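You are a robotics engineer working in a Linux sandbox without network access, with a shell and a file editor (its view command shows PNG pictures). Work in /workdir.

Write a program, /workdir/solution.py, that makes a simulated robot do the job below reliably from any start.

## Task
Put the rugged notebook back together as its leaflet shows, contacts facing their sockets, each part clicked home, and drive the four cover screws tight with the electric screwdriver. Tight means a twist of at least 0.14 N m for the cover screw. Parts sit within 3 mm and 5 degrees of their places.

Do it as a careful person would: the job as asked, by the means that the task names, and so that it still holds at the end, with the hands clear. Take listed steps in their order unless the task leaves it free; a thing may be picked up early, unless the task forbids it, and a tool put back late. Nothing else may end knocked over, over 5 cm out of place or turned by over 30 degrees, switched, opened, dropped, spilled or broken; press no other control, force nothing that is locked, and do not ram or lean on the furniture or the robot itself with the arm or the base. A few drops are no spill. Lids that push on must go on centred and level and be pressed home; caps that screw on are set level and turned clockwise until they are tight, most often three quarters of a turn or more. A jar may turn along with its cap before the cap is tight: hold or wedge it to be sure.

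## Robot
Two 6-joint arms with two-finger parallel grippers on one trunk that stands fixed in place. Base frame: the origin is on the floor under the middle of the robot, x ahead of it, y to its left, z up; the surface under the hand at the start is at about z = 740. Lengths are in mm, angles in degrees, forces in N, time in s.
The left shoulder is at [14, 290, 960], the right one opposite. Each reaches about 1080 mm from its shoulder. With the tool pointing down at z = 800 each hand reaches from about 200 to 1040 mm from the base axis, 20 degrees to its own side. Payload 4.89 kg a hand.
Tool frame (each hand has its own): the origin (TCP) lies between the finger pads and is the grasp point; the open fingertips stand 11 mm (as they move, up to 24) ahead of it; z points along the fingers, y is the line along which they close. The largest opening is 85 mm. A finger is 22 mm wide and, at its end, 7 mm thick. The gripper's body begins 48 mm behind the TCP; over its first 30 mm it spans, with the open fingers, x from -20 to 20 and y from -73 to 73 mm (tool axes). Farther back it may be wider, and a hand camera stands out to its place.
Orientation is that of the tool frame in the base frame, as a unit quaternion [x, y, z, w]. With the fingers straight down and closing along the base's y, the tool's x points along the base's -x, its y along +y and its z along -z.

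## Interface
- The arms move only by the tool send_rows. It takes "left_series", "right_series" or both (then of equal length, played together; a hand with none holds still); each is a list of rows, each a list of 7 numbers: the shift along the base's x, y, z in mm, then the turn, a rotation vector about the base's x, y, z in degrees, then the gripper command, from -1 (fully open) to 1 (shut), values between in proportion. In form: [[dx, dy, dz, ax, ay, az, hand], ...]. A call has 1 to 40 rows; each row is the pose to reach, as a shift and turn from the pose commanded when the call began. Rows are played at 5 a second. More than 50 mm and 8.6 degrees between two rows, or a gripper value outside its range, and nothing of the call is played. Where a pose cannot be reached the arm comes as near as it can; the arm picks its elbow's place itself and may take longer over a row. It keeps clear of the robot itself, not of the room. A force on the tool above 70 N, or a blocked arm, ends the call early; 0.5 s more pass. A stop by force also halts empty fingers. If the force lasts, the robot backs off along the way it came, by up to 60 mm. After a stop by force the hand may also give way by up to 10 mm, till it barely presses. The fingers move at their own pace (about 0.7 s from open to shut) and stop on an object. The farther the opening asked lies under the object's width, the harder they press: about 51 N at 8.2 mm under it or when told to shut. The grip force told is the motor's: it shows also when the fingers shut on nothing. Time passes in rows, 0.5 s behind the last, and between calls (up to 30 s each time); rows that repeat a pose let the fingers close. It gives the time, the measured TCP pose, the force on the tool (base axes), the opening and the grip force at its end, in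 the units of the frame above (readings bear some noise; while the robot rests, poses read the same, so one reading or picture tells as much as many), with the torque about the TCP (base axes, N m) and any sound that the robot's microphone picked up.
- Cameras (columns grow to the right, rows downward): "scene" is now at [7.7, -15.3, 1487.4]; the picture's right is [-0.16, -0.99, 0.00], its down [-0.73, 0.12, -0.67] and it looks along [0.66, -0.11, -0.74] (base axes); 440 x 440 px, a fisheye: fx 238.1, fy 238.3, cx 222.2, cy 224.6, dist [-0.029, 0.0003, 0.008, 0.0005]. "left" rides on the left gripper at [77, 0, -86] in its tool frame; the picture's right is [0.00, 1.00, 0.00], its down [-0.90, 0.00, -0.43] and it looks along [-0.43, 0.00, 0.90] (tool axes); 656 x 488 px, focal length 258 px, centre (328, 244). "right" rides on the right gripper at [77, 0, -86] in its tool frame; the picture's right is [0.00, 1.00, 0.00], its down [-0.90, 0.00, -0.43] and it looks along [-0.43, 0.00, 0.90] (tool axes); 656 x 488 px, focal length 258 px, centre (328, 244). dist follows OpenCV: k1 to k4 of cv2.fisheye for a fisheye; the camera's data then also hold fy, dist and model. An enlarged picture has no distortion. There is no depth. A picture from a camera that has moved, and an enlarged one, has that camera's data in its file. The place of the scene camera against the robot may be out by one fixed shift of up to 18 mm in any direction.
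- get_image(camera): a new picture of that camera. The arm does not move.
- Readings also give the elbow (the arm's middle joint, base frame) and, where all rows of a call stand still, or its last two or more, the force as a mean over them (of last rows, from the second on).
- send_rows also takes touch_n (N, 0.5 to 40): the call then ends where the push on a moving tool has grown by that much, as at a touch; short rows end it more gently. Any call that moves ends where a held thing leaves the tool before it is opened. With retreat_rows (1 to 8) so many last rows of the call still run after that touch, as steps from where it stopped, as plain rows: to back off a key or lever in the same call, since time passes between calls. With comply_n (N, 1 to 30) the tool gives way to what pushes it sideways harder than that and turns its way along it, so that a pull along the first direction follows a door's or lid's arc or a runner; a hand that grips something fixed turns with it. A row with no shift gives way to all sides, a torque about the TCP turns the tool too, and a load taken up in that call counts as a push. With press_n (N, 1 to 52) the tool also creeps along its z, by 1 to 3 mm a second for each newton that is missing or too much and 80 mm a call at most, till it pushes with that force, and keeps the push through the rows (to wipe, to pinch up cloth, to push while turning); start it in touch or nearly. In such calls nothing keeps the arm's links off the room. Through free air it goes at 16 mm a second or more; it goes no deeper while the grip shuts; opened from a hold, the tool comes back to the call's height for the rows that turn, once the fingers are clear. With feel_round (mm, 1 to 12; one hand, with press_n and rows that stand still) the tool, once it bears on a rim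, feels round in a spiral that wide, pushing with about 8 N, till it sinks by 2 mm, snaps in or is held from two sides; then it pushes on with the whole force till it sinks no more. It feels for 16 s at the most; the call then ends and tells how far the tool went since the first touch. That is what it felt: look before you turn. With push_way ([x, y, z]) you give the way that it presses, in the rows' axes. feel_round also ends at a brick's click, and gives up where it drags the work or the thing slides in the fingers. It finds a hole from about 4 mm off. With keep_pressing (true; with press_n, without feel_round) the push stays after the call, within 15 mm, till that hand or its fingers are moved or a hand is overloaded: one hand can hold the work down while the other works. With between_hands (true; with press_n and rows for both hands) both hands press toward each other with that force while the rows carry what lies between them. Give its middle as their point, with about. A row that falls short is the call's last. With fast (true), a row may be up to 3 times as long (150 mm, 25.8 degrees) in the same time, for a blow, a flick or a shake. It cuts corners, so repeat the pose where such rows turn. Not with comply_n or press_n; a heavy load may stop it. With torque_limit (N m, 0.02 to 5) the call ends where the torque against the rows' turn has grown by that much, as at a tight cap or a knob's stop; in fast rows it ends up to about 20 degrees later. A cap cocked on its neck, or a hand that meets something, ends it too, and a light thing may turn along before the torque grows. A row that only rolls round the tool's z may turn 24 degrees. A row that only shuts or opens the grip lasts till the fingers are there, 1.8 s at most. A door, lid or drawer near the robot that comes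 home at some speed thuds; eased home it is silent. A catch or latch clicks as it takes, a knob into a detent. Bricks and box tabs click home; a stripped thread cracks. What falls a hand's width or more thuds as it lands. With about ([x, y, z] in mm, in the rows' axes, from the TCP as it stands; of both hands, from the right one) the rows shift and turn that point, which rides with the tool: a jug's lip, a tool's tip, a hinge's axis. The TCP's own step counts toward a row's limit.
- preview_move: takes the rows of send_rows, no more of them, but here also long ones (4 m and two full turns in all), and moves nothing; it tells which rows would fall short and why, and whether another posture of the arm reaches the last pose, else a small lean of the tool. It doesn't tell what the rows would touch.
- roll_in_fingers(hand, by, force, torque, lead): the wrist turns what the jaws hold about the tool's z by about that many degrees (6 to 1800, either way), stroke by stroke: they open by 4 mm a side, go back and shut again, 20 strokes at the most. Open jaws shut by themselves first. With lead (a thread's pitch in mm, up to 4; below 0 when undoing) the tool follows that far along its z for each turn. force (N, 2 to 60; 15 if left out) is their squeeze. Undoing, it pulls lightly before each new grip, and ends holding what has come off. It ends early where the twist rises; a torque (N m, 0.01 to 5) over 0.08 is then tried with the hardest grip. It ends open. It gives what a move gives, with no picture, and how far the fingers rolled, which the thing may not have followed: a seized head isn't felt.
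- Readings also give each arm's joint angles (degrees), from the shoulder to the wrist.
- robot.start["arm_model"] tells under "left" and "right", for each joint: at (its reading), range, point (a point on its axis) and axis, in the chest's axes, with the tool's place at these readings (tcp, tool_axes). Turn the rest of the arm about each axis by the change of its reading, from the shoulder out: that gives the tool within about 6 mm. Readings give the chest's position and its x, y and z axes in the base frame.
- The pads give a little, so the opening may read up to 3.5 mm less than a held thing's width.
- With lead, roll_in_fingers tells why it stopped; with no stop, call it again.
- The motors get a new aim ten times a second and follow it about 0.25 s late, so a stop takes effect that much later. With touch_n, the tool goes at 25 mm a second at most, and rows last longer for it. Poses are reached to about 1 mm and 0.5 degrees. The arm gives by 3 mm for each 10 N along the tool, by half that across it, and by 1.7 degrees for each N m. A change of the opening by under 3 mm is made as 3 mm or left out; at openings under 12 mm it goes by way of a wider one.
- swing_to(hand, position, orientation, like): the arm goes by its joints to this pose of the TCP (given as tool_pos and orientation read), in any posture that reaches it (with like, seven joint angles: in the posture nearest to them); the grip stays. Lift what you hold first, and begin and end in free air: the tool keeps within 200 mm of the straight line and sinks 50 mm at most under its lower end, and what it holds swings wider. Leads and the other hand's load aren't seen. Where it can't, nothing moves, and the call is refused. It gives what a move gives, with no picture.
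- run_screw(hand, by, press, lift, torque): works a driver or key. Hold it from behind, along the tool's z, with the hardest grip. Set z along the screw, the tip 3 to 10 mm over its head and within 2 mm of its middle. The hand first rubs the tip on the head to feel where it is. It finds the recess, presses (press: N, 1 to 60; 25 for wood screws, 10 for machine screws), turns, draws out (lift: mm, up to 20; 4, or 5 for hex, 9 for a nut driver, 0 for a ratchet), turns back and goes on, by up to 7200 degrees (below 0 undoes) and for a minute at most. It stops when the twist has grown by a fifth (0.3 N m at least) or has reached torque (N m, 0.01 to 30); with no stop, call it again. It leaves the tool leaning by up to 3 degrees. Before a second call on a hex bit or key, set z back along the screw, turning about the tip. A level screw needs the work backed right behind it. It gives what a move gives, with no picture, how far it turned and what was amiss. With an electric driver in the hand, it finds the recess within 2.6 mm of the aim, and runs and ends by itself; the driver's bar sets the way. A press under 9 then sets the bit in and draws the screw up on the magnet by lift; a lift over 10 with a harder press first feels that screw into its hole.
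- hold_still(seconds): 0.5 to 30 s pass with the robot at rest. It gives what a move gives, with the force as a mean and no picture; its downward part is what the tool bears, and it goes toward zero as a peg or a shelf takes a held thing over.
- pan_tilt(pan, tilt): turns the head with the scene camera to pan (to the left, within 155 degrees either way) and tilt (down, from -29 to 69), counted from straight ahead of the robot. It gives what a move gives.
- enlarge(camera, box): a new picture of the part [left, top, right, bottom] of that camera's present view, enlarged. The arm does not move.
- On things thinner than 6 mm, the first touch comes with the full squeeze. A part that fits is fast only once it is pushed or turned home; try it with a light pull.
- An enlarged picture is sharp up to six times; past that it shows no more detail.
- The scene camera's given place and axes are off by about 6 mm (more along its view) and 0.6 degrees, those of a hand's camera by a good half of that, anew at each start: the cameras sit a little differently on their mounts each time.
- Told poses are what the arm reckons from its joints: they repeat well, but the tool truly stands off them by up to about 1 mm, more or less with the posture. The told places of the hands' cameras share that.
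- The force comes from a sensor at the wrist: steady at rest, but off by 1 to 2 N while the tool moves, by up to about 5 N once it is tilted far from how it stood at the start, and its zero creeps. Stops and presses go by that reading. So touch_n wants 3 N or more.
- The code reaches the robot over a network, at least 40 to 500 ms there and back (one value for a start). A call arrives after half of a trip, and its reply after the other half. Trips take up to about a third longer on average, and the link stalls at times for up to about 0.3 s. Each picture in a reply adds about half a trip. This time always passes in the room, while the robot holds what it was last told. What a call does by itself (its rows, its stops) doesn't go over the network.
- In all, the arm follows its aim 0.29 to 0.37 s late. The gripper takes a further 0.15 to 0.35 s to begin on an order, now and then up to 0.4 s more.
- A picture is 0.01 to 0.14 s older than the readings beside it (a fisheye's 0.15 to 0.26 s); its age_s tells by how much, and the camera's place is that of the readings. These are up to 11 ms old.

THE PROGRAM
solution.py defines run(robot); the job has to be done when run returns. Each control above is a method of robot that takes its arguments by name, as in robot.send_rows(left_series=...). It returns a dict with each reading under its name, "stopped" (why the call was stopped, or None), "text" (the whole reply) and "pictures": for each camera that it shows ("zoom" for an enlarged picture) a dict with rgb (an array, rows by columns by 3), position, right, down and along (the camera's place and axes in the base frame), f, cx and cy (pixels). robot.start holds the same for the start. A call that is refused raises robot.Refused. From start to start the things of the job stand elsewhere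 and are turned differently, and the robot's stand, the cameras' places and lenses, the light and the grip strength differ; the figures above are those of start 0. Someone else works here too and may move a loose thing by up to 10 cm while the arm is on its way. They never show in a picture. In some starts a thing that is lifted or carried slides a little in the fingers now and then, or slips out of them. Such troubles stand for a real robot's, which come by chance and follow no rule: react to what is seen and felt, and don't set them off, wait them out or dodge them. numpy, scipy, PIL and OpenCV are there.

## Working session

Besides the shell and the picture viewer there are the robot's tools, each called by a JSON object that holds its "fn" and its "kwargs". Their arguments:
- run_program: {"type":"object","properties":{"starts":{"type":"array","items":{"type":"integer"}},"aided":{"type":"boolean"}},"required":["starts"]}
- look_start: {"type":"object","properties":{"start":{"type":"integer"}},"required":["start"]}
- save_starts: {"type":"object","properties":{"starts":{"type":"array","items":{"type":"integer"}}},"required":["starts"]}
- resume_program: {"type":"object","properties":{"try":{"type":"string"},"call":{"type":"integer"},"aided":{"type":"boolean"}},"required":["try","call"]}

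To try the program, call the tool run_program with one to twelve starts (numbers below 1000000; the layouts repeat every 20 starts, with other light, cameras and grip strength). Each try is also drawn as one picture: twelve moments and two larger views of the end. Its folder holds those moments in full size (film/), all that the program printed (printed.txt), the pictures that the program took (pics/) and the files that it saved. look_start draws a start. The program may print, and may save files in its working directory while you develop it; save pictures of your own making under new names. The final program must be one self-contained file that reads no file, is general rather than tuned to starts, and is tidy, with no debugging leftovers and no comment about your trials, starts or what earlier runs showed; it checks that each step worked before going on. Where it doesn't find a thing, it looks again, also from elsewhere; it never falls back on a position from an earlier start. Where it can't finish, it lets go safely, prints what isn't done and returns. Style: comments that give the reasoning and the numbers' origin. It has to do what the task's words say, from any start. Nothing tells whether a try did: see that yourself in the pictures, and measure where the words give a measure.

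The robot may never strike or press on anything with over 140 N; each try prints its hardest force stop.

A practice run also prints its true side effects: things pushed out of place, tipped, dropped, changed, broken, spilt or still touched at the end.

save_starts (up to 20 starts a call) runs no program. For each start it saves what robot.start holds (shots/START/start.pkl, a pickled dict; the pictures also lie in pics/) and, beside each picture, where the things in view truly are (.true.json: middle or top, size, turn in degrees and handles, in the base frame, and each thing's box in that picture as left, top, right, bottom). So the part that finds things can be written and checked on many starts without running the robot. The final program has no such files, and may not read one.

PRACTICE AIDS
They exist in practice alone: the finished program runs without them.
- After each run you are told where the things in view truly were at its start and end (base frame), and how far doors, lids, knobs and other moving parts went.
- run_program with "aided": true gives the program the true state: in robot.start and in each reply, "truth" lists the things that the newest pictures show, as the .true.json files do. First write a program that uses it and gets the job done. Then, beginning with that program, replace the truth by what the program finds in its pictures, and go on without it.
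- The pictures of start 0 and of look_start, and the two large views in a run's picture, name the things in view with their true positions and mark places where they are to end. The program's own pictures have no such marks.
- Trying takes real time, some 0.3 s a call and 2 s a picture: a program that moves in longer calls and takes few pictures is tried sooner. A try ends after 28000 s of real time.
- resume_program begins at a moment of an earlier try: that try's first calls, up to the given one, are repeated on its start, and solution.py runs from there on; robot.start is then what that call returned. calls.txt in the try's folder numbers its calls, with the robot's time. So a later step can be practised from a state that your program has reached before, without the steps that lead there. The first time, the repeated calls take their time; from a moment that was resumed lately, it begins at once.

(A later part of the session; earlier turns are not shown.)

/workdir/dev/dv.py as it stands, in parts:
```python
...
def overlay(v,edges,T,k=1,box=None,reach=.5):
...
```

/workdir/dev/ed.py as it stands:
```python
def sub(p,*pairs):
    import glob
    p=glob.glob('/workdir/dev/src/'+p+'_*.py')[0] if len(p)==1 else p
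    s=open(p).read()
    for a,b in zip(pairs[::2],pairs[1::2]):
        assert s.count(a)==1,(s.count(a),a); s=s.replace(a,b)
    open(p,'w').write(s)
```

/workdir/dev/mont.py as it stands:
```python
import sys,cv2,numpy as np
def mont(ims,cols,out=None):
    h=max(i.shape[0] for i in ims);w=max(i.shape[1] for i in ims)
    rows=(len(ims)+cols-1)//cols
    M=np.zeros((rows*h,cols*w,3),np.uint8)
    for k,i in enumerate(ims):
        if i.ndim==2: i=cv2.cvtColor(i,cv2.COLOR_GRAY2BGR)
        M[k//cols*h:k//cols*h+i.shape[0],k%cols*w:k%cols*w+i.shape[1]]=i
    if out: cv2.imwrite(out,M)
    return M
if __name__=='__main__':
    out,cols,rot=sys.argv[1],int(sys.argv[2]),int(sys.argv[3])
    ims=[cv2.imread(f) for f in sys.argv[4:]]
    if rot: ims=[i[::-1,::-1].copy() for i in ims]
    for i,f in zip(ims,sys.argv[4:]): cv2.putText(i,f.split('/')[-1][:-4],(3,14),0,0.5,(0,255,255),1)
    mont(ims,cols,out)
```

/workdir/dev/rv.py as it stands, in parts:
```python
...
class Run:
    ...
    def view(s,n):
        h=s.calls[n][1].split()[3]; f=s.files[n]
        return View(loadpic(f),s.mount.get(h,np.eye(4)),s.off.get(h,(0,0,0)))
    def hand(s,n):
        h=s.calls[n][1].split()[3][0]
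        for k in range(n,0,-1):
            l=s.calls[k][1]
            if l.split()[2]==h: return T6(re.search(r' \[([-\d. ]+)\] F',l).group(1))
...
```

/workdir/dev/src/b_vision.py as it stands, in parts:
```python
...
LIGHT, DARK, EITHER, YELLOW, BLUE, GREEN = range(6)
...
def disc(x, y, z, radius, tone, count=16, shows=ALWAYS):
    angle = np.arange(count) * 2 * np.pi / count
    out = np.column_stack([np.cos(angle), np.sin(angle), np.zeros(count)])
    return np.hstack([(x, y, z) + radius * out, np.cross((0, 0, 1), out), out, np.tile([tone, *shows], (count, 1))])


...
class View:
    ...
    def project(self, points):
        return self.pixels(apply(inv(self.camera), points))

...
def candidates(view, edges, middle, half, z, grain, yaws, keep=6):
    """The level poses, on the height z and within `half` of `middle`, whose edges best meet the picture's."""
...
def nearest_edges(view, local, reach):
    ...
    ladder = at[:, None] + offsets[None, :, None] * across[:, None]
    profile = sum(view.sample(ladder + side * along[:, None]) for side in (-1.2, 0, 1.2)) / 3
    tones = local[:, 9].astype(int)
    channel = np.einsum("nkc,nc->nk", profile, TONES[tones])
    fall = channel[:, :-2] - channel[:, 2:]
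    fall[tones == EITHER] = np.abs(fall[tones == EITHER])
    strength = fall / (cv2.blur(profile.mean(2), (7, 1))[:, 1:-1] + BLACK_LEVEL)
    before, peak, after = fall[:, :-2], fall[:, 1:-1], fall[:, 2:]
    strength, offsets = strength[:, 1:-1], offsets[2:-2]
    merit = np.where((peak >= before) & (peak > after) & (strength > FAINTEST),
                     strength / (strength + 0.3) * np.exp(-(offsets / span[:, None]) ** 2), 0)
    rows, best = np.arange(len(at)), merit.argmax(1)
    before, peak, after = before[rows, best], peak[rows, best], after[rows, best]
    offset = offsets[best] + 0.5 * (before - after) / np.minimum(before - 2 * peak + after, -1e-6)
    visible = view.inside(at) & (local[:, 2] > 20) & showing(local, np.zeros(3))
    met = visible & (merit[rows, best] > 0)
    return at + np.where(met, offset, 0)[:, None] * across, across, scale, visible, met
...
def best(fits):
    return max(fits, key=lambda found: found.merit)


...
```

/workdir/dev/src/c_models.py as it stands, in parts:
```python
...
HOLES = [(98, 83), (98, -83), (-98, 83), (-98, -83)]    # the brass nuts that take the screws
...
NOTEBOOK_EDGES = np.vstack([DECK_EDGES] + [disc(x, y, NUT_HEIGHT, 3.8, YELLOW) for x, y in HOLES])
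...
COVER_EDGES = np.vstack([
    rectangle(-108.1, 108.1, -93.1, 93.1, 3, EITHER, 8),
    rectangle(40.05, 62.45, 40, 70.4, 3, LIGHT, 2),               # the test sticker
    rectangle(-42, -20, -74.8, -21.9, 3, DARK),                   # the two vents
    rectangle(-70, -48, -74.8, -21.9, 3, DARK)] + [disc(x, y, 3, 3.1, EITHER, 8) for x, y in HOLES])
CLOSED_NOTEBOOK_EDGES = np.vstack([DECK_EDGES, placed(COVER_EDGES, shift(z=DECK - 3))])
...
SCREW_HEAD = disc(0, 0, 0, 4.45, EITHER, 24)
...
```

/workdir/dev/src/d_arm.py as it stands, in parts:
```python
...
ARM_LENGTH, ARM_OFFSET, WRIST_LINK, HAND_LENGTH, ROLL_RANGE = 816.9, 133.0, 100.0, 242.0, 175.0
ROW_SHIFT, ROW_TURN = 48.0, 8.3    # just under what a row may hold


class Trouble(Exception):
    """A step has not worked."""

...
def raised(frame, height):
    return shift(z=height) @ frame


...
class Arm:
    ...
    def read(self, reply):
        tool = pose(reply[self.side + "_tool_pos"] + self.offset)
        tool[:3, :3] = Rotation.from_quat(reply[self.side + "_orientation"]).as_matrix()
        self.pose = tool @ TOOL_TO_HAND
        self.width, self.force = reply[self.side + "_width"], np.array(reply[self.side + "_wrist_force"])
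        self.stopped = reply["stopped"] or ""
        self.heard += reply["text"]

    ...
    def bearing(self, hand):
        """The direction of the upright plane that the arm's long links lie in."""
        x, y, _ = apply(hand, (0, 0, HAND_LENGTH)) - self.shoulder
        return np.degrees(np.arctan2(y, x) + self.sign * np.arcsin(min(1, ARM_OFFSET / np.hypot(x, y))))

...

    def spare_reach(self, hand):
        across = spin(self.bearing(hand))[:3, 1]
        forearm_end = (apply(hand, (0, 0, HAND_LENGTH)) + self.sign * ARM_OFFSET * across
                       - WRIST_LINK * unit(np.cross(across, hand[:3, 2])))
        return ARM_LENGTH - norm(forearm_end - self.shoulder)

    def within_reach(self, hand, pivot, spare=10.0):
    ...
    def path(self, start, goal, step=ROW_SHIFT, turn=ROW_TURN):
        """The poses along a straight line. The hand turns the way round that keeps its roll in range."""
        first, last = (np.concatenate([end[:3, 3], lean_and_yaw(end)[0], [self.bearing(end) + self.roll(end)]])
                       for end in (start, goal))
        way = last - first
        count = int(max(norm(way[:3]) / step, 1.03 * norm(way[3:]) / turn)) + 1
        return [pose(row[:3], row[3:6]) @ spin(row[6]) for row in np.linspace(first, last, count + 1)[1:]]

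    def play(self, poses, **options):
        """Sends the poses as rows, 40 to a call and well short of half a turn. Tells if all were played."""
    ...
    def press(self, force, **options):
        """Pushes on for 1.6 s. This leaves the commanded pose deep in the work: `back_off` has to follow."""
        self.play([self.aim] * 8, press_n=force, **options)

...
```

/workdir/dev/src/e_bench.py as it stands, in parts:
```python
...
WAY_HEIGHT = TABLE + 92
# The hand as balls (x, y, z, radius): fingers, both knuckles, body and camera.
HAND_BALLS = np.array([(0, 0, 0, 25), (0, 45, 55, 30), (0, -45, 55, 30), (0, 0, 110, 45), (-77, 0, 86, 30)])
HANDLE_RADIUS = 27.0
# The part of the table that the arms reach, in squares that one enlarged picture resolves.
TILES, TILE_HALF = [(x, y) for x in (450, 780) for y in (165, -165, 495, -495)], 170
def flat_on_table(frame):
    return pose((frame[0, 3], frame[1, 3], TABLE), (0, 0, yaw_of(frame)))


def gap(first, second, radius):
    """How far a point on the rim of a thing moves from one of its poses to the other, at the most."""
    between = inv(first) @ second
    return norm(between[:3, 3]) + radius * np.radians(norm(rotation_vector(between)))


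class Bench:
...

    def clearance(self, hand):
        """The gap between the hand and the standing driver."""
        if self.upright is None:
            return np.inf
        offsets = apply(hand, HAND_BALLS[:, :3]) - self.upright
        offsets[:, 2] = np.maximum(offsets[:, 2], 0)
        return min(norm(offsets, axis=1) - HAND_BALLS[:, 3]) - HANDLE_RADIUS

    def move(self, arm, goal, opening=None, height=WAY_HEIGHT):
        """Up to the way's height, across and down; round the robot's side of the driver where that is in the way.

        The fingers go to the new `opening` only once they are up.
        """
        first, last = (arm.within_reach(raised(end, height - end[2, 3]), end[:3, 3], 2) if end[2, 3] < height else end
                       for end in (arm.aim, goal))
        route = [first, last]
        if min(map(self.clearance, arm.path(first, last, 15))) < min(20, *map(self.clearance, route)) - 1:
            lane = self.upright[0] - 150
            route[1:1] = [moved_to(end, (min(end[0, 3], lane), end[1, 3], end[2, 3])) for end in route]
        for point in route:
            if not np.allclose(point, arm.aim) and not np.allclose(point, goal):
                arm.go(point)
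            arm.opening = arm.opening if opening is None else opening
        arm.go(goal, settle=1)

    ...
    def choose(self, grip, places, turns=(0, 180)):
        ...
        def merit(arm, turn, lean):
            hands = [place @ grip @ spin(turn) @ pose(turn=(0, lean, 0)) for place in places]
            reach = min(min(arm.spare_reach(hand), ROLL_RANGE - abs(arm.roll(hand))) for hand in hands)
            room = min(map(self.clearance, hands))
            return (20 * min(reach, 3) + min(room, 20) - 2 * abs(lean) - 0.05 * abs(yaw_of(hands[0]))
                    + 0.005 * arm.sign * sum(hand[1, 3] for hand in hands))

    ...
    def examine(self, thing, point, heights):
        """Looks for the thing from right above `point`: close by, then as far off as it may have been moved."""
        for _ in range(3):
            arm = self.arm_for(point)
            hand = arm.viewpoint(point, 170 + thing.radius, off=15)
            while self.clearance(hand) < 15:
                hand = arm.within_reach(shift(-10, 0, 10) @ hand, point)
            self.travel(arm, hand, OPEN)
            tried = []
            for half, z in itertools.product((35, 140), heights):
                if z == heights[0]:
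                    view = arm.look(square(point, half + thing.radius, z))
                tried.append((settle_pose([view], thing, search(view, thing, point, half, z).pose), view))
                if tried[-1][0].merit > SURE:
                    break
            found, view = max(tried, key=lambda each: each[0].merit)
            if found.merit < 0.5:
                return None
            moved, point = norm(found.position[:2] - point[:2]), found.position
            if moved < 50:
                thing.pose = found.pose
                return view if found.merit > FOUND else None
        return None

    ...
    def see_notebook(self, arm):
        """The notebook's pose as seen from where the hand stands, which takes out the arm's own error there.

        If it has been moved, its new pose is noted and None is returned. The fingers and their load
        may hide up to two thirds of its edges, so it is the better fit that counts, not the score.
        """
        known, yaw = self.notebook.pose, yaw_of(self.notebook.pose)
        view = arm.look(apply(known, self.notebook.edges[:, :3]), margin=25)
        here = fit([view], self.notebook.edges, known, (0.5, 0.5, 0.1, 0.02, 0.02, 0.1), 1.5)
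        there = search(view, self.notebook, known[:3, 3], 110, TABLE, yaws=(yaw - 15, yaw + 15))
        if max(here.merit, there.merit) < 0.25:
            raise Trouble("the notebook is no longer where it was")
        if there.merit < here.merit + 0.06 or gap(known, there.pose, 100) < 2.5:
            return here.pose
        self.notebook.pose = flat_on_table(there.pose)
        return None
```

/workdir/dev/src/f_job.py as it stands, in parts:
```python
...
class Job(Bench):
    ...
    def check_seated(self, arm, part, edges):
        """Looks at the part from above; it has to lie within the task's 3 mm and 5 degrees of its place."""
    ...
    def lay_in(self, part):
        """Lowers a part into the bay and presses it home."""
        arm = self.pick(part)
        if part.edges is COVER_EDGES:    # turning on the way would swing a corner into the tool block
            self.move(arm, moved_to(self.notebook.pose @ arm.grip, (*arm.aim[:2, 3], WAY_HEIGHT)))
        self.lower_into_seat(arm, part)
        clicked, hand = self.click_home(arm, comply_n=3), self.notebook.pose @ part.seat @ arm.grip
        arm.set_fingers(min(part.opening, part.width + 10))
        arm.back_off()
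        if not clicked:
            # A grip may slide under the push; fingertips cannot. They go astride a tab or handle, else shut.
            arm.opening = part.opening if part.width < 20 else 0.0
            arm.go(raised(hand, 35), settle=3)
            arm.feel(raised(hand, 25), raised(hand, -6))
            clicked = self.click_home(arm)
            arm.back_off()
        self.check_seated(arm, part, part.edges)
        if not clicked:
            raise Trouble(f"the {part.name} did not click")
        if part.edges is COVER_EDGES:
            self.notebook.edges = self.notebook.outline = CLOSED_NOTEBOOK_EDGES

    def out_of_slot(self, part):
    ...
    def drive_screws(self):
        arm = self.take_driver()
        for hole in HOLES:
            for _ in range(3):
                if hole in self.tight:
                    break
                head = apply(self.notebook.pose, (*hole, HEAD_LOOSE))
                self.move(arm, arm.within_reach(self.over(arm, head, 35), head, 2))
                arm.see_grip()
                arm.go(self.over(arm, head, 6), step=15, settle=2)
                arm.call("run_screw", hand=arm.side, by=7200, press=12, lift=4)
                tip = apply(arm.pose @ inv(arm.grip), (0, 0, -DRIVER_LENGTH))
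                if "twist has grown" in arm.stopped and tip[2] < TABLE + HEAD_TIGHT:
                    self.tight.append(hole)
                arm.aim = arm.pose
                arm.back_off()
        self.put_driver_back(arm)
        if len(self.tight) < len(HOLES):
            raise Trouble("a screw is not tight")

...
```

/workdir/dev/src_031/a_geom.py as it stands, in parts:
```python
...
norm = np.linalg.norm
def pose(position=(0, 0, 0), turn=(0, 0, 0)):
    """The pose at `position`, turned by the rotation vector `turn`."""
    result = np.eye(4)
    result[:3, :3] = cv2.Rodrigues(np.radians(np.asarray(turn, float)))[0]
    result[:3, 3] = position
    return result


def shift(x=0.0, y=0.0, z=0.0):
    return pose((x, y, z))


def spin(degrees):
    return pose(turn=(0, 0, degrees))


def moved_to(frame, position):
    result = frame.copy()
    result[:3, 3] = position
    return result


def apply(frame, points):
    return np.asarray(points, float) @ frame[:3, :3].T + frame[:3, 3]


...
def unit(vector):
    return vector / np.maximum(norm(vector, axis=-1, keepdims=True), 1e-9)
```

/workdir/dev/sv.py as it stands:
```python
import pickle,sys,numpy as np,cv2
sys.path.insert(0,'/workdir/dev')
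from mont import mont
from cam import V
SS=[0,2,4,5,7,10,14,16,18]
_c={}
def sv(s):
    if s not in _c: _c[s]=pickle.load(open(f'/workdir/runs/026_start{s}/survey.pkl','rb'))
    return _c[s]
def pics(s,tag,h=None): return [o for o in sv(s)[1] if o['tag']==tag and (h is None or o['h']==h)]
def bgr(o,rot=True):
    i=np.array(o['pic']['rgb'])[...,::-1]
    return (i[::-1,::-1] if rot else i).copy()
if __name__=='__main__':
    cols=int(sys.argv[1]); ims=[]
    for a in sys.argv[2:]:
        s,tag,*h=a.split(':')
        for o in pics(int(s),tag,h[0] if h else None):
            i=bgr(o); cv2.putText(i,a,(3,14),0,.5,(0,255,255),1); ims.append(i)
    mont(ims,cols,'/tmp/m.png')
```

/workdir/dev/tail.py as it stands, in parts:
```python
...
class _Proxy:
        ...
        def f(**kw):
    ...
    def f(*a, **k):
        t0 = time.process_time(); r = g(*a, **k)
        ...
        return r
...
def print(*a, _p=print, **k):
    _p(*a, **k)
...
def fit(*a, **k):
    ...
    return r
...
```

```bash
cd /workdir; cp -r dev/src dev/src_033; cat > /tmp/p1.py <<'EOF'
import sys; sys.path.insert(0,'/workdir/dev')
from ed import sub
sub('b','''    strength, offsets = strength[:, 1:-1], offsets[2:-2]''','''    strength, offsets = np.maximum(strength[:, 1:-1], 0), offsets[2:-2]''')
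sub('d','''ROW_SHIFT, ROW_TURN = 48.0, 8.3    # just under what a row may hold
''','''ROW_SHIFT, ROW_TURN = 48.0, 8.3    # just under what a row may hold
# The hand as balls (x, y, z, radius): fingers, both knuckles, body and camera; and the radii of the wrist's three joints.
HAND_BALLS = np.array([(0, 0, 0, 25), (0, 45, 55, 30), (0, -45, 55, 30), (0, 0, 110, 45), (-77, 0, 86, 30)])
WRIST_RADII = (50, 50, 62)
''',
'''    def spare_reach(self, hand):
        across = spin(self.bearing(hand))[:3, 1]
        forearm_end = (apply(hand, (0, 0, HAND_LENGTH)) + self.sign * ARM_OFFSET * across
                       - WRIST_LINK * unit(np.cross(across, hand[:3, 2])))
        return ARM_LENGTH - norm(forearm_end - self.shoulder)
''','''    def wrist(self, hand):
        """The places of the wrist's three joints, from the hand's end to the forearm's."""
        across, last = spin(self.bearing(hand))[:3, 1], apply(hand, (0, 0, HAND_LENGTH))
        middle = last - WRIST_LINK * unit(np.cross(across, hand[:3, 2]))
        return np.array([last, middle, middle + self.sign * ARM_OFFSET * across])

    def balls(self, hand):
        """The centres and radii of balls that hold the hand and the wrist."""
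        return np.vstack([apply(hand, HAND_BALLS[:, :3]), self.wrist(hand)]), np.r_[HAND_BALLS[:, 3], WRIST_RADII]

    def spare_reach(self, hand):
        return ARM_LENGTH - norm(self.wrist(hand)[-1] - self.shoulder)
''',
'''        for _ in range(3):
            if not self.play(self.path(self.aim, goal, step or pace * ROW_SHIFT, pace * ROW_TURN) + [goal] * settle):
                raise Trouble("the arm was stopped on its way")
            if norm(self.pose[:3, 3] - goal[:3, 3]) < (1.5 if settle else 4.0):
''','''        for allowed in (1.5, 2.0, 4.0) if settle else (4.0, 4.0, 5.0):    # mm; a stretched arm comes less close
            if not self.play(self.path(self.aim, goal, step or pace * ROW_SHIFT, pace * ROW_TURN) + [goal] * settle):
                raise Trouble("the arm was stopped on its way")
            if norm(self.pose[:3, 3] - goal[:3, 3]) < allowed:
''')
sub('e','''# The hand as balls (x, y, z, radius): fingers, both knuckles, body and camera.
HAND_BALLS = np.array([(0, 0, 0, 25), (0, 45, 55, 30), (0, -45, 55, 30), (0, 0, 110, 45), (-77, 0, 86, 30)])
HANDLE_RADIUS = 27.0
''','''HANDLE_RADIUS = 27.0    # over the corners of the driver's handle
''',
'''    def clearance(self, hand):
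        """The gap between the hand and the standing driver."""
        if self.upright is None:
            return np.inf
        offsets = apply(hand, HAND_BALLS[:, :3]) - self.upright
        offsets[:, 2] = np.maximum(offsets[:, 2], 0)
        return min(norm(offsets, axis=1) - HAND_BALLS[:, 3]) - HANDLE_RADIUS
''','''    def clearance(self, arm, hand):
        """The gap between the standing driver and the hand or its wrist."""
        if self.upright is None:
            return np.inf
        centres, radii = arm.balls(hand)
        beside, over = norm((centres - self.upright)[:, :2], axis=1) - HANDLE_RADIUS, centres[:, 2] - self.upright[2]
        return min(np.hypot(np.maximum(beside, 0), np.maximum(over, 0)) - radii)
''',
'''        if min(map(self.clearance, arm.path(first, last, 15))) < min(20, *map(self.clearance, route)) - 1:
''','''        gaps = [self.clearance(arm, hand) for hand in [first] + arm.path(first, last, 15)]
        if min(gaps) < min(20, gaps[0], gaps[-1]) - 1:
''',
'''            room = min(map(self.clearance, hands))
''','''            room = min(self.clearance(arm, hand) for hand in hands)
''',
'''            while self.clearance(hand) < 15:''','''            while self.clearance(arm, hand) < 15:''',
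'''        if there.merit < here.merit + 0.06 or gap(known, there.pose, 100) < 2.5:
            return here.pose
        self.notebook.pose = flat_on_table(there.pose)
''','''        if there.merit < here.merit + 0.06 or gap(known, flat_on_table(there.pose), 100) < 2.5:
            return here.pose
        self.notebook.pose = flat_on_table(there.pose)
''')
sub('f','''        if part.edges is COVER_EDGES:    # turning on the way would swing a corner into the tool block
            self.move(''','''        self.notebook.edges = self.notebook.outline = NOTEBOOK_EDGES
        if part.edges is COVER_EDGES:    # turning on the way would swing a corner into the tool block
            self.move(''',
'''        self.check_seated(arm, part, part.edges)
        if not clicked:
            raise Trouble(f"the {part.name} did not click")
        if part.edges is COVER_EDGES:
            self.notebook.edges = self.notebook.outline = CLOSED_NOTEBOOK_EDGES
''','''        if part.edges is COVER_EDGES:
            self.notebook.edges = self.notebook.outline = CLOSED_NOTEBOOK_EDGES
        self.check_seated(arm, part, part.edges)
        if not clicked:
            raise Trouble(f"the {part.name} did not click")
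''')
EOF
python3 /tmp/p1.py; cat dev/dv.py | head -40; cat dev/lay.py | head -30; grep -n "" runs/033_start23/log.txt | tail -32 | cut -c1-260
```

```text
import sys,time,pickle,glob,json,os
sys.path.insert(0,'/workdir/dev')
from sv import *
for f in sorted(glob.glob('/workdir/dev/src/[a-c]_*.py')): exec(compile(open(f).read(),f,'exec'))
np.set_printoptions(precision=2,suppress=True,linewidth=200)
def overlay(v,edges,T,k=1,box=None,reach=.5):
    im=np.clip(v.image[...,::-1],0,255).astype(np.uint8)
    loc=placed(edges,inv(v.camera)@T); at,across,scale,vis,met=nearest_edges(v,loc,reach); uv=v.pixels(loc[:,:3])
    ok=met&(np.abs(((uv-at)*across).sum(1))*scale<np.maximum(.4,.8*scale))
    if box is None: box=(0,0,656,488)
    x0,y0,x1,y1=[int(b) for b in box]; x0=max(x0,0);y0=max(y0,0)
    im=cv2.resize(im[y0:y1,x0:x1],None,fx=k,fy=k,interpolation=cv2.INTER_CUBIC)
    for p,o in zip(uv,ok):
        q=((p-(x0,y0)+.5)*k-.5)
        if np.all(np.abs(q)<5000): cv2.circle(im,tuple(np.round(q*16).astype(int)),16,(0,255,0) if o else (0,0,255),-1,cv2.LINE_AA,4)
    return im
def ortho(v,T,xr,yr,z,s,step=10,gamma=1.,grid=True):
    X,Y=np.meshgrid(xr[1]-(np.arange(int((xr[1]-xr[0])*s)))/s,yr[1]-(np.arange(int((yr[1]-yr[0])*s)))/s,indexing='ij')
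    im=v.sample(v.project(apply(T,np.dstack([X,Y,X*0+z]))))[...,::-1]
    im=np.ascontiguousarray((255*np.clip(im/255,0,1)**gamma).astype(np.uint8))
    if not grid: return im
    ov=im.copy()
    for x in np.arange(np.ceil(xr[0]/step)*step,xr[1],step):
        r=int(round((xr[1]-x)*s)); cv2.line(ov,(0,r),(im.shape[1],r),(255,0,255),1)
        for i in(im,ov): cv2.putText(i,f'{x:g}',(0,r-2),0,0.35,(0,255,255),1)
    for y in np.arange(np.ceil(yr[0]/step)*step,yr[1],step):
        c=int(round((yr[1]-y)*s)); cv2.line(ov,(c,0),(c,im.shape[0]),(255,0,255),1)
        for i in(im,ov): cv2.putText(i,f'{y:g}',(c+2,10),0,0.35,(0,255,255),1)
    return cv2.addWeighted(im,0.7,ov,0.3,0)
def loadpic(f):
    d=json.load(open(f[:-4]+'.json')); d['rgb']=cv2.imread(f)[...,::-1]; return d
def xyzr(T): return np.r_[T[:3,3],lean_and_yaw(T)[0][:2],yaw_of(T)]
NAMES=dict(memory='short memory module',disk='tabbed hard disk',battery='flat battery pack',drive='modular optical drive',cover='vented base cover',stand='blue screw stand',driver='electric cross screwdriver')
def truepose(t,k):
    z=dict(memory=754,drive=759.3,driver=966).get(k)
    if z is None or abs(t['foot_top_z'][k=='driver']-z)>1.5: z=t['foot_top_z'][k=='driver']
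    return pose((t['centre'][0],t['centre'][1],z),(0,0,t['yaw']+(-180 if k=='drive' else 90)))
SC=[1,3,4,6,8,9,12,13,15,16,18,19]
def scene(s): return {o['tag']:o for o in pickle.load(open(f'/workdir/runs/027_start{s}/scene.pkl','rb'))}
import json,glob,numpy as np
def layout(s):
    T={}
    for f in sorted(glob.glob(f'/workdir/shots/{s%20}/pics/*.true.json')):
        d=json.load(open(f))
        if isinstance(d,dict): d=d.get('things',[])
        for t in d:
            T[(t['name'],tuple(t['centre']))]=t
    return list(T.values())
def get(s,name): return [t for t in layout(s) if t['name'].startswith(name)]
if __name__=='__main__':
    import cv2
    ims=[]
    for s in range(20):
        im=np.full((400,480,3),255,np.uint8)
        P=lambda p:(int(240-p[1]/3.2),int(400-(p[0]-100)/3))
        for t in layout(s):
            if 'size' not in t: continue
            a=np.radians(t['yaw']); sx,sy=t['size'][:2]
            if t.get('tilt')==90: sy=t['size'][2]
            if 'drive' in t['name']: sx,sy=130,146
            e=np.array([[np.cos(a),np.sin(a)],[-np.sin(a),np.cos(a)]])
            c=np.array(t['centre'][:2]); pts=[P(c+i*sx/2*e[0]+j*sy/2*e[1]) for i,j in((1,1),(1,-1),(-1,-1),(-1,1))]
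            col=(0,0,255) if t['foot_top_z'][1]>900 else (0,128,255) if t['foot_top_z'][1]>795 else (0,0,0)
            cv2.polylines(im,[np.array(pts)],True,col,1)
            if t['name']!='cover screw': cv2.putText(im,t['name'].split()[-1][:4],P(c),0,.3,(255,0,0))
        cv2.putText(im,str(s),(5,15),0,.6,(0,0,0)); cv2.rectangle(im,(0,0),(479,399),(0,0,0))
        ims.append(im)
    from mont import mont
    mont(ims,4,'/tmp/m.png')
487:#272 t466 r r4  [588.8 -218.7 988.0 -0.1 0.2 0.1] F [-0.1, 0.5, -2.9] w 42.0  
488:#273 t490 r run_screw {'by': 7200, 'press': 12, 'lift': 4} [586.6 -218.3 975.2 -0.2 -0.3 1.4] F [-0.4, -0.2, -6.9] w 42.0 the twist has grown ['heard: click', 'turned: 0.0']
489:#274 t492 r r2  [586.7 -218.1 1021.3 -0.3 -0.3 1.3] F [0.1, -0.1, -3.5] w 42.0  
490:#275 t494 r r10  [392.1 -51.7 1016.8 -0.2 0.2 0.2] F [-0.5, -0.3, -3.5] w 42.0  
491:#276 t494 enlarge right [169, 197, 495, 439] module[438, -79, 766]y-90t0 disk[440, -167, 767]y-90t0 pack[546, -137, 766]y-90t0 drive[491, 37, 772]y180t90 cover[490, -136, 784]y-90t0 screw[392, -219, 780]y-127t0 screw[392, -53, 780]y-128t0 screw[588, -219, 
492:    true_grip right screwdriver -> [0.8 0.5 -26.1 -0.1 0.1 -90.1] s0.93 d 0.4 0.1 0.2 -0.0 0.1 0.2
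493:#277 t496 r r4  [392.3 -51.5 988.3 -0.2 0.2 0.2] F [0.3, 0.4, -3.4] w 42.0  
494:#278 t522 r run_screw {'by': 7200, 'press': 12, 'lift': 4} [391.6 -54.4 975.4 0.5 0.0 1.9] F [0.6, 0.1, -6.9] w 42.0 the twist has grown ['heard: click', 'turned: 0.0']
495:#279 t523 r r2  [391.7 -54.3 1021.6 0.5 0.0 1.8] F [0.5, 0.2, -4.5] w 42.0  
496:#280 t525 r r7  [391.0 -219.2 1016.5 -0.1 -0.1 -0.1] F [0.6, 0.9, -3.3] w 42.0  
497:#281 t525 enlarge right [169, 197, 495, 440] module[438, -79, 766]y-90t0 disk[440, -167, 767]y-90t0 pack[546, -137, 766]y-90t0 drive[491, 37, 772]y180t90 cover[490, -136, 784]y-90t0 screw[392, -219, 780]y-127t0 screw[392, -53, 776]y-128t0 screw[588, -219, 
498:    true_grip right screwdriver -> [0.6 0.3 -22.3 -0.3 -0.1 -89.9] s0.94 d -0.3 0.2 -3.8 -0.2 0.2 -0.1
499:#282 t526 r r4  [392.3 -218.7 991.9 -0.1 -0.1 -0.1] F [0.4, 0.5, -3.2] w 42.0  
500:#283 t554 r run_screw {'by': 7200, 'press': 12, 'lift': 4} [390.3 -217.7 979.0 -0.2 -0.6 1.6] F [-0.3, -0.3, -7.0] w 42.0 the twist has grown ['heard: click', 'turned: 0.0']
501:#284 t555 r r2  [389.6 -217.9 1025.2 -0.2 -0.6 1.4] F [0.2, -0.1, -3.8] w 42.0  
502:#285 t558 r r10  [621.9 -170.6 1023.2 -0.0 -0.5 -0.1] F [0.0, 0.2, -4.2] w 42.0  
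503:#286 t558 enlarge right [295, 139, 530, 314] module[438, -79, 766]y-90t0 disk[440, -167, 767]y-90t0 pack[546, -137, 766]y-90t0 drive[491, 37, 772]y180t90 cover[490, -136, 784]y-90t0 screw[392, -219, 776]y-127t0 screw[392, -53, 776]y-128t0 screw[588, -219, 
504:    search tool block@682.1 -81.9 740.0 0.0 0.0 86.4 -> Fit(682.8 -81.8 739.5 -0.0 -0.2 -3.6 s0.60 v1.00) 0.1s
505:      fit put_driver_back Fit(681.6 -81.4 809.5 -0.0 -0.2 -3.6 s0.56 v1.00) d -1.0 0.3 -0.0 0.0 0.0 0.0
506:#287 t560 r r5  [682.2 -81.2 1023.0 0.3 -0.4 -3.3] F [-0.2, -0.8, -3.4] w 42.0  
507:#288 t560 enlarge right [176, 195, 490, 429] module[438, -79, 766]y-90t0 disk[440, -167, 767]y-90t0 pack[546, -137, 766]y-90t0 drive[491, 37, 772]y180t90 cover[490, -136, 784]y-90t0 screw[392, -219, 776]y-127t0 screw[392, -53, 776]y-128t0 screw[588, -219, 
508:    true_grip right screwdriver -> [1.0 0.3 -22.4 -0.4 -0.1 -89.9] s0.94 d 0.1 -0.4 0.1 -0.0 0.1 -0.0
509:#289 t561 r r2  [682.2 -81.3 1022.9 0.3 -0.4 -3.4] F [0.0, -1.0, -3.6] w 42.0  
510:#290 t563 r r21 {'touch_n': 6} [682.7 -81.2 997.2 0.3 -0.2 -3.4] F [1.0, 1.0, -3.6] w 42.0 stopped in row 10 (right hand): the force on the tool changed by as mu 
511:#291 t584 r r8 {'press_n': 9, 'feel_round': 4} [683.8 -81.9 943.6 0.5 -0.1 -1.9] F [-1.2, 0.8, 2.3] w 42.0  ['the right tool went since the first touch: [0.6, -0.8, 0.0]']
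512:#292 t585 r r2  [682.6 -81.7 943.6 0.1 -0.5 -2.9] F [-0.4, 1.2, -3.7] w 42.0  
513:#293 t586 r r1 {'touch_n': 9} [682.6 -81.7 943.6 0.1 -0.5 -2.9] F [0.1, 1.3, -3.7] w 42.0  
514:#294 t588 r r4  [682.9 -81.8 943.8 0.1 -0.5 -2.9] F [0.1, 0.2, -0.8] w 70.4  
515:#295 t589 r r2  [682.6 -81.9 1003.9 0.1 -0.5 -2.9] F [0.0, 0.0, -0.4] w 70.4  
516:#296 t592 r r13  [430.5 -559.9 1050.4 -0.1 0.1 -0.1] F [0.6, 0.3, -0.5] w 70.4  
517:!!!!! The notebook is back together.
518:END t 592.3 cpu 38.716432294
```

```bash
cd /workdir; grep -n "" runs/033_start15/log.txt | tail -62 | grep -v "enlarge" | cut -c1-230; grep -h "touch_n': 6" runs/03[123]*/log.txt | grep " r2[0-9] " | cut -c1-170
```

```text
426:#266 t591 l run_screw {'by': 7200, 'press': 12, 'lift': 4} [440.9 -166.8 975.9 -0.6 -0.7 1.9] F [-0.1, 1.0, -4.8] w 42.0 the twist has grown ['heard: click', 'turned: 0.0']
427:#267 t592 l r2  [441.2 -166.9 1021.8 -0.7 -0.7 1.7] F [-0.5, 0.9, -3.1] w 42.0  
428:#268 t596 l r13  [648.2 103.1 1019.8 0.1 -0.3 0.2] F [-0.7, 0.1, -2.8] w 42.0  
430:    search tool block@708.3 13.9 740.0 0.0 0.0 -162.6 -> Fit(707.7 12.7 739.6 -0.0 -0.0 169.5 s0.38 v1.00) 0.1s
431:#270 t598 l r5  [707.4 13.1 1019.7 0.2 -0.3 17.0] F [-0.8, 0.3, -2.5] w 42.0  
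433:    true_grip left screwdriver -> [0.3 0.9 -22.8 0.0 0.2 -180.0] s0.93 d 0.6 0.4 -3.2 -0.0 -0.1 -0.3
434:#272 t600 l r2  [706.7 13.5 1023.7 0.2 -0.3 17.5] F [-0.2, 0.8, -3.4] w 42.0  
435:#273 t602 l r2  [710.0 11.7 1022.8 0.1 0.1 17.5] F [-0.2, 1.0, -2.7] w 42.0  
436:#274 t603 l r2  [706.9 14.9 1023.8 -0.4 -0.4 17.5] F [-0.4, 0.5, -3.1] w 42.0  
437:!!!!! Trouble in driving the screws and putting the screwdriver back: the arm does not get where it is sent.
438:#275 t605 l r5  [648.1 102.2 1023.5 0.2 -0.5 -0.2] F [0.4, 0.8, -3.1] w 42.0  
440:    search tool block@708.3 13.9 740.0 0.0 0.0 -162.6 -> Fit(707.6 13.2 740.2 0.0 -0.0 -10.4 s0.35 v1.00) 0.1s
441:#277 t608 l r5  [708.9 11.8 1023.1 0.1 0.0 17.2] F [-0.4, 1.0, -2.6] w 42.0  
443:    true_grip left screwdriver -> [0.2 0.7 -23.0 0.1 0.3 -180.0] s0.99 d -0.1 -0.2 0.2 0.1 0.1 -0.0
444:#279 t610 l r2  [707.9 12.0 1023.1 0.2 -0.4 17.2] F [-0.6, 0.6, -2.9] w 42.0  
445:#280 t615 l r21 {'touch_n': 6} [708.6 12.6 943.6 0.1 -0.2 17.2] F [-1.7, 0.5, 0.8] w 42.0  
446:#281 t617 l r4  [708.6 11.8 942.6 0.1 -0.2 17.2] F [-0.6, 0.5, 1.9] w 70.4  
447:#282 t618 l r2  [708.6 12.3 1002.7 0.1 -0.2 17.2] F [-0.1, 0.8, -0.6] w 70.4  
448:#283 t620 l r6  [516.5 -86.6 1029.0 0.2 0.0 0.0] F [0.1, 0.7, 0.4] w 85.2  
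450:    search notebook@540.2 -85.1 740.0 0.0 0.0 -0.2 -> Fit(540.1 -85.2 739.1 0.1 0.1 -0.2 s0.73 v1.00) 0.2s
451:    settle_pose notebook@540.2 -85.1 740.0 0.0 0.0 -0.2 -> Fit(540.2 -85.1 738.8 0.2 0.1 -0.2 s0.74 v1.00) 0.0s
453:    search notebook@540.2 -85.1 740.0 0.0 0.0 -0.2 -> Fit(540.2 -85.0 738.7 0.2 0.1 -0.3 s0.67 v1.00) 0.3s
454:    settle_pose notebook@540.2 -85.1 740.0 0.0 0.0 -0.2 -> Fit(540.2 -84.9 738.2 0.3 0.1 -0.3 s0.66 v1.00) 0.0s
455:    locate notebook@540.2 -85.1 738.8 0.2 0.1 -0.2 ->  0.5s
456:===== 10 driving the screws and putting the screwdriver back call 285
457:#286 t624 l r7  [733.1 11.9 1076.7 0.2 0.0 0.0] F [-0.2, 0.6, 0.7] w 85.2  
459:    search screwdriver@708.7 13.3 966.5 0.2 0.1 -162.8 -> Fit(704.3 10.0 965.9 0.4 0.1 -162.2 s0.68 v1.00) 0.1s
460:    settle_pose screwdriver@708.7 13.3 966.5 0.2 0.1 -162.8 -> Fit(704.3 10.0 965.9 0.5 0.1 -161.8 s0.71 v1.00) 0.0s
462:    search screwdriver@708.7 13.3 966.5 0.2 0.1 -162.8 -> Fit(704.6 9.9 965.4 1.0 -0.5 -160.6 s0.82 v1.00) 0.1s
463:    settle_pose screwdriver@708.7 13.3 966.5 0.2 0.1 -162.8 -> Fit(704.5 9.8 965.2 1.3 -0.8 -160.9 s0.88 v1.00) 0.0s
464:    locate screwdriver@704.5 9.8 965.2 1.3 -0.8 -160.9 ->  0.3s
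465:    choose -> (left,[0.0 0.0 -26.0 0.0 0.0 180.0]) 0.0s
466:#289 t628 l r4  [705.5 9.4 999.1 1.6 -0.7 18.8] F [-0.2, 0.8, 0.7] w 70.4  
468:      fit take_driver Fit(704.4 9.9 965.7 1.3 -1.1 -161.2 s0.89 v1.00) d 0.1 -0.2 0.5 0.1 0.3 -0.3
469:#291 t630 l r2  [705.0 9.3 954.9 1.7 -1.1 18.8] F [-0.3, 0.6, 0.8] w 70.4  
470:#292 t632 l r10 {'touch_n': 4.0} [704.8 9.9 939.2 1.1 -1.1 18.8] F [-0.4, 0.6, 0.9] w 70.4  
471:#293 t635 l r4  [704.9 9.9 939.4 1.1 -1.1 18.8] F [-0.3, 0.8, 0.7] w 42.4  
473:    true_grip left screwdriver -> [-0.4 0.3 -26.7 0.1 0.1 -179.4] s1.00 d -0.5 0.3 0.5 -0.1 0.1 -0.6
474:#295 t640 l r21  [708.1 12.9 1019.2 -0.2 -0.2 19.2] F [-0.2, 0.3, -3.3] w 42.4  
475:#296 t643 l r6  [647.5 102.6 1018.4 -0.3 0.2 -0.1] F [-0.1, 0.2, -3.4] w 42.4  
477:    search tool block@707.4 13.4 740.0 0.0 0.0 -161.2 -> Fit(707.3 13.2 740.1 -0.0 -0.1 169.6 s0.37 v1.00) 0.1s
478:#298 t645 l r6  [707.4 12.6 1018.4 -0.2 -0.2 19.5] F [-0.3, 0.6, -2.7] w 42.4  
480:    true_grip left screwdriver -> [-0.7 0.6 -26.8 0.0 0.0 -179.1] s1.00 d -0.2 0.3 0.0 -0.0 -0.0 -0.3
481:#300 t647 l r2  [708.3 12.9 1019.2 -0.2 -0.2 19.5] F [-0.3, 0.6, -2.9] w 42.4  
482:#301 t652 l r21 {'touch_n': 6} [708.3 12.9 939.4 -0.2 -0.0 19.5] F [-0.3, 0.5, -1.7] w 42.4  
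483:#302 t655 l r4  [708.2 12.9 939.4 -0.2 -0.2 19.5] F [0.2, 0.2, 0.1] w 70.4  
484:#303 t656 l r2  [708.0 12.9 998.9 -0.2 -0.2 19.5] F [-0.2, 0.8, 0.1] w 70.4  
485:#304 t660 l r14  [429.2 559.8 1049.2 -0.2 0.1 0.1] F [0.0, 0.2, 0.0] w 70.4  
486:!!!!! The notebook is back together.
487:END t 660.0 cpu 30.080354735
#272 t595 r r21 {'touch_n': 6} [909.0 -96.6 939.8 -0.8 -4.5 -6.2] F [1.4, -1.4, -1.1] w 42.0  
#273 t621 r r21 {'touch_n': 6} [772.7 -12.3 940.1 -0.1 -0.5 6.3] F [-0.2, -1.1, -2.2] w 42.0  
#271 t549 r r21 {'touch_n': 6} [925.5 -221.1 940.0 0.1 -0.1 -0.3] F [-0.1, -0.2, -3.7] w 42.1  
#264 t569 r r21 {'touch_n': 6} [883.7 -35.6 948.4 1.4 -3.8 20.8] F [0.3, -0.8, -2.2] w 42.0  
#264 t542 l r21 {'touch_n': 6} [676.3 103.4 940.4 0.2 -0.3 0.6] F [0.5, -0.2, -0.1] w 42.1  
#278 t602 r r21 {'touch_n': 6} [682.6 -139.3 939.8 0.2 0.1 29.3] F [-0.5, 1.5, 0.7] w 42.0  
#273 t560 r r21 {'touch_n': 6} [873.6 -169.9 939.8 -0.5 -0.2 2.1] F [1.4, 0.3, -0.8] w 42.0  
#287 t574 r r21 {'touch_n': 6} [684.6 -79.6 994.1 -0.0 -0.1 -3.6] F [0.0, -0.5, -3.0] w 42.2 stopped in row 10 (right hand): the force on the tool changed by as mu ['stop
#294 t585 r r21 {'touch_n': 6} [666.6 -106.5 940.5 -0.2 -0.5 -3.6] F [-0.3, -1.8, -2.4] w 42.2  ['stops so far: 1, the hardest at 70 N']
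#314 t616 r r21 {'touch_n': 6} [667.1 -107.4 940.9 0.0 0.2 -3.4] F [0.1, -0.3, -1.4] w 42.2  ['stops so far: 1, the hardest at 70 N']
#273 t563 l r21 {'touch_n': 6} [793.3 91.3 939.6 -0.2 -0.5 10.7] F [-0.1, -0.3, -0.3] w 42.1  
#274 t582 r r21 {'touch_n': 6} [800.3 -164.8 940.2 -0.4 0.1 19.2] F [-0.8, -1.2, -0.2] w 42.0  
#280 t615 l r21 {'touch_n': 6} [708.6 12.6 943.6 0.1 -0.2 17.2] F [-1.7, 0.5, 0.8] w 42.0  
#301 t652 l r21 {'touch_n': 6} [708.3 12.9 939.4 -0.2 -0.0 19.5] F [-0.3, 0.5, -1.7] w 42.4  
#269 t566 r r21 {'touch_n': 6} [798.4 -172.7 939.6 0.4 -0.3 11.4] F [-0.6, -1.7, 0.0] w 41.9  
#278 t558 r r21 {'touch_n': 6} [875.7 -159.3 939.8 -0.3 -0.1 8.3] F [-0.5, -1.1, 1.0] w 42.0  
#280 t648 r r21 {'touch_n': 6} [873.1 -125.6 940.6 0.1 0.0 1.6] F [-0.7, -1.1, -0.6] w 42.0  
#290 t563 r r21 {'touch_n': 6} [682.7 -81.2 997.2 0.3 -0.2 -3.4] F [1.0, 1.0, -3.6] w 42.0 stopped in row 10 (right hand): the force on the tool changed by as mu 
#275 t545 r r21 {'touch_n': 6} [683.3 -80.6 939.9 0.5 -0.2 -3.4] F [-0.9, 0.8, -0.7] w 41.9  
#281 t568 l r21 {'touch_n': 6} [837.1 45.1 940.2 -0.2 -0.4 7.9] F [0.6, 0.4, 0.6] w 42.2  
```

```bash
cd /workdir; cat > /tmp/p2.py <<'EOF'
import sys; sys.path.insert(0,'/workdir/dev')
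from ed import sub
sub('f','''        arm.play(way, touch_n=6)
        if arm.pose[2, 3] - way[-1][2, 3] > 8:    # the bit has met the hole's rim
            arm.press(9, feel_round=4)
            arm.play([raised(arm.aim, 4)] * 2)
            arm.aim = arm.pose
            arm.play(arm.path(arm.aim, moved_to(arm.aim, (*arm.aim[:2, 3], way[-1][2, 3])), 4), touch_n=9)
        if arm.pose[2, 3] - way[-1][2, 3] > 8:
            raise Trouble("the screwdriver does not go into its block")
''','''        for _ in range(5):    # a brush against the hole's wall ends a call too
            before = arm.pose[2, 3]
            arm.play([hand for hand in way if hand[2, 3] < before], touch_n=6)
            if before - arm.pose[2, 3] < 2:    # the bit bears on the hole's rim
                arm.press(9, feel_round=4)
                arm.play([raised(arm.aim, 4)] * 2)
                arm.aim = arm.pose
            if arm.pose[2, 3] - way[-1][2, 3] < 8:
                break
        else:
            raise Trouble("the screwdriver does not go into its block")
''')
EOF
python3 /tmp/p2.py; cat > /tmp/t1.py <<'EOF'
exec(open('/workdir/dev/rv.py').read())
from mont import mont
ims=[]
for name in ['033_start6','033_start10','033_start1','033_start2','033_start15','033_start23']:
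    r=Run(name)
    for n,step,l in r.before('screw_in_hole .*->')[:4]:
        v=r.view(n); hole=HOLES[step-6]
        head=r.N@shift(*hole,48)
        p=v.project(head[:3,3]); 
        im=overlay(v,SCREW_HEAD,head,2,(p[0]-55,p[1]-55,p[0]+55,p[1]+55))
        cv2.putText(im,f'{name[9:]} #{n} {l.split()[-2]}',(3,14),0,.5,(0,255,255)); ims.append(cv2.resize(im,(220,220)))
mont(ims,6,'/tmp/m.png')
EOF
python3 /tmp/t1.py
```

```text
(no output)
```

View /tmp/m.png

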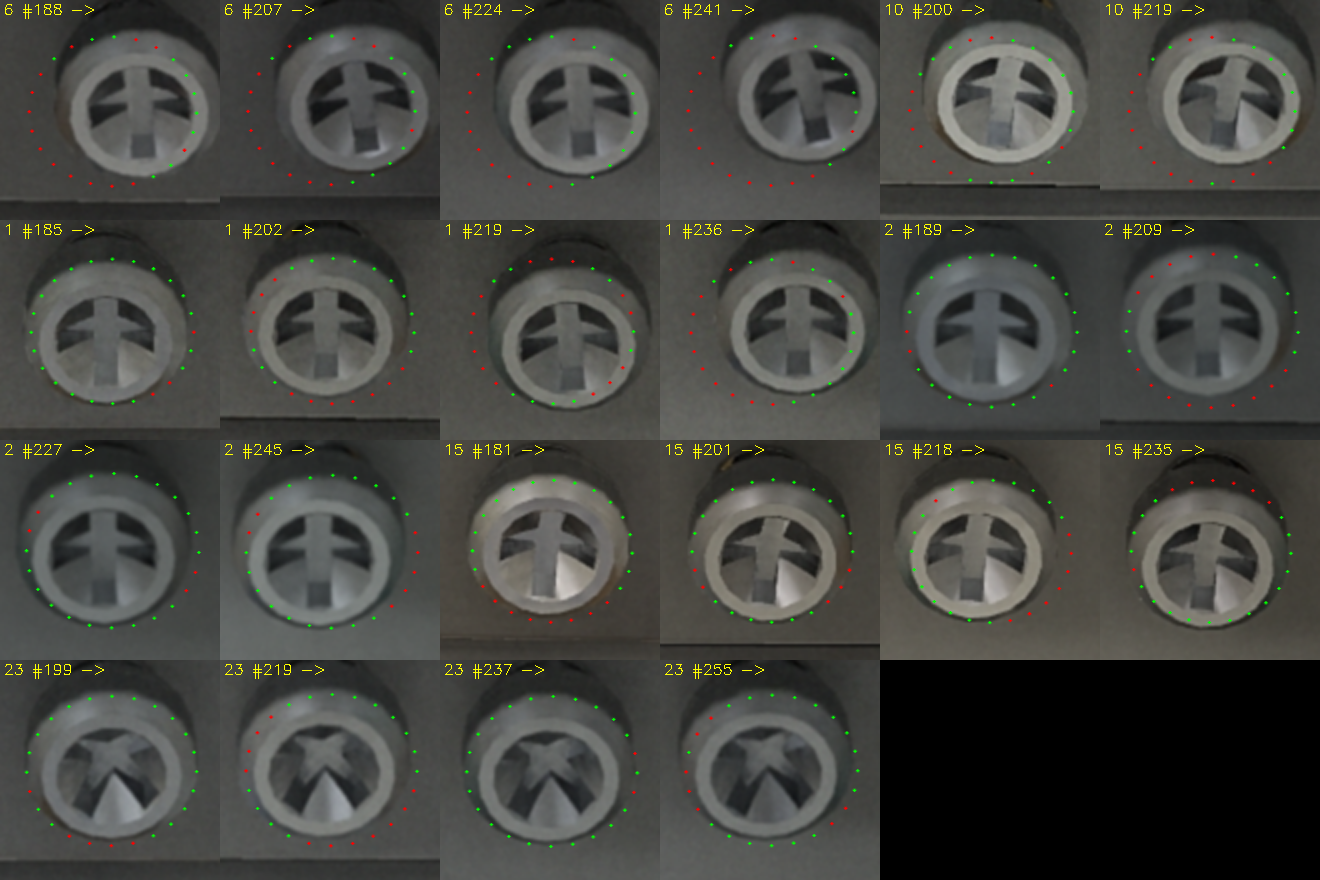

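```bash
cd /workdir; cat > /tmp/t1.py <<'EOF'
exec(open('/workdir/dev/rv.py').read())
from mont import mont
H=np.vstack([disc(0,0,0,3.65,LIGHT,24),disc(0,0,0,2.95,DARK,24),disc(0,0,-0.9,4.45,EITHER,24)])
def test(v,head):
    return best(fit([v],H,g,(1.5,1.5,.5,.01,.01,.01),0.8) for g in candidates(v,H,head[:3,3],3.5,head[2,3],0.2,[0],2))
pos=[];neg=[];ims=[];dz=[]
for d in sorted(glob.glob('/workdir/runs/03[123]_start*')):
    name=os.path.basename(d)
    try: r=Run(name)
    except Exception as e: continue
    for n,step,l in r.before('screw_in_hole .*->'):
        if not 6<=step<=9: continue
        v=r.view(n); head=r.N@shift(*HOLES[step-6],48); f=test(v,head); pos.append((round(f.score,2),name,n)); dz.append(f.position-head[:3,3])
    for n,step,l in r.before('fit set_screw'):
        if not 6<=step<=9: continue
        v=r.view(n); head=r.N@shift(*HOLES[step-6],48); f=test(v,head); neg.append((round(f.score,2),name,n))
print(len(pos),sorted(pos)[:12]); print(len(neg),sorted(neg)[::-1][:14]); print(np.mean(dz,0),np.std(dz,0))
EOF
python3 /tmp/t1.py
```

```text
50 [(np.float64(0.78), '033_start15', 181), (np.float64(0.82), '032_start3', 196), (np.float64(0.85), '032_start3', 216), (np.float64(0.85), '033_start1', 185), (np.float64(0.85), '033_start15', 201), (np.float64(0.85), '033_start15', 218), (np.float64(0.85), '033_start2', 189), (np.float64(0.85), '033_start5', 185), (np.float64(0.86), '033_start2', 209), (np.float64(0.86), '033_start23', 199), (np.float64(0.86), '033_start5', 223), (np.float64(0.88), '032_start0', 185)]
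56 [(np.float64(0.89), '033_start10', 315), (np.float64(0.89), '033_start10', 294), (np.float64(0.88), '033_start10', 276), (np.float64(0.86), '033_start10', 336), (np.float64(0.85), '033_start10', 255), (np.float64(0.85), '033_start10', 234), (np.float64(0.4), '032_start3', 247), (np.float64(0.39), '033_start17', 195), (np.float64(0.39), '033_start15', 230), (np.float64(0.38), '033_start5', 217), (np.float64(0.38), '033_start43', 235), (np.float64(0.38), '033_start43', 200), (np.float64(0.38), '033_start17', 229), (np.float64(0.38), '033_start15', 213)]
[ 0.22  0.18 -0.03] [0.43 0.72 0.01]
```

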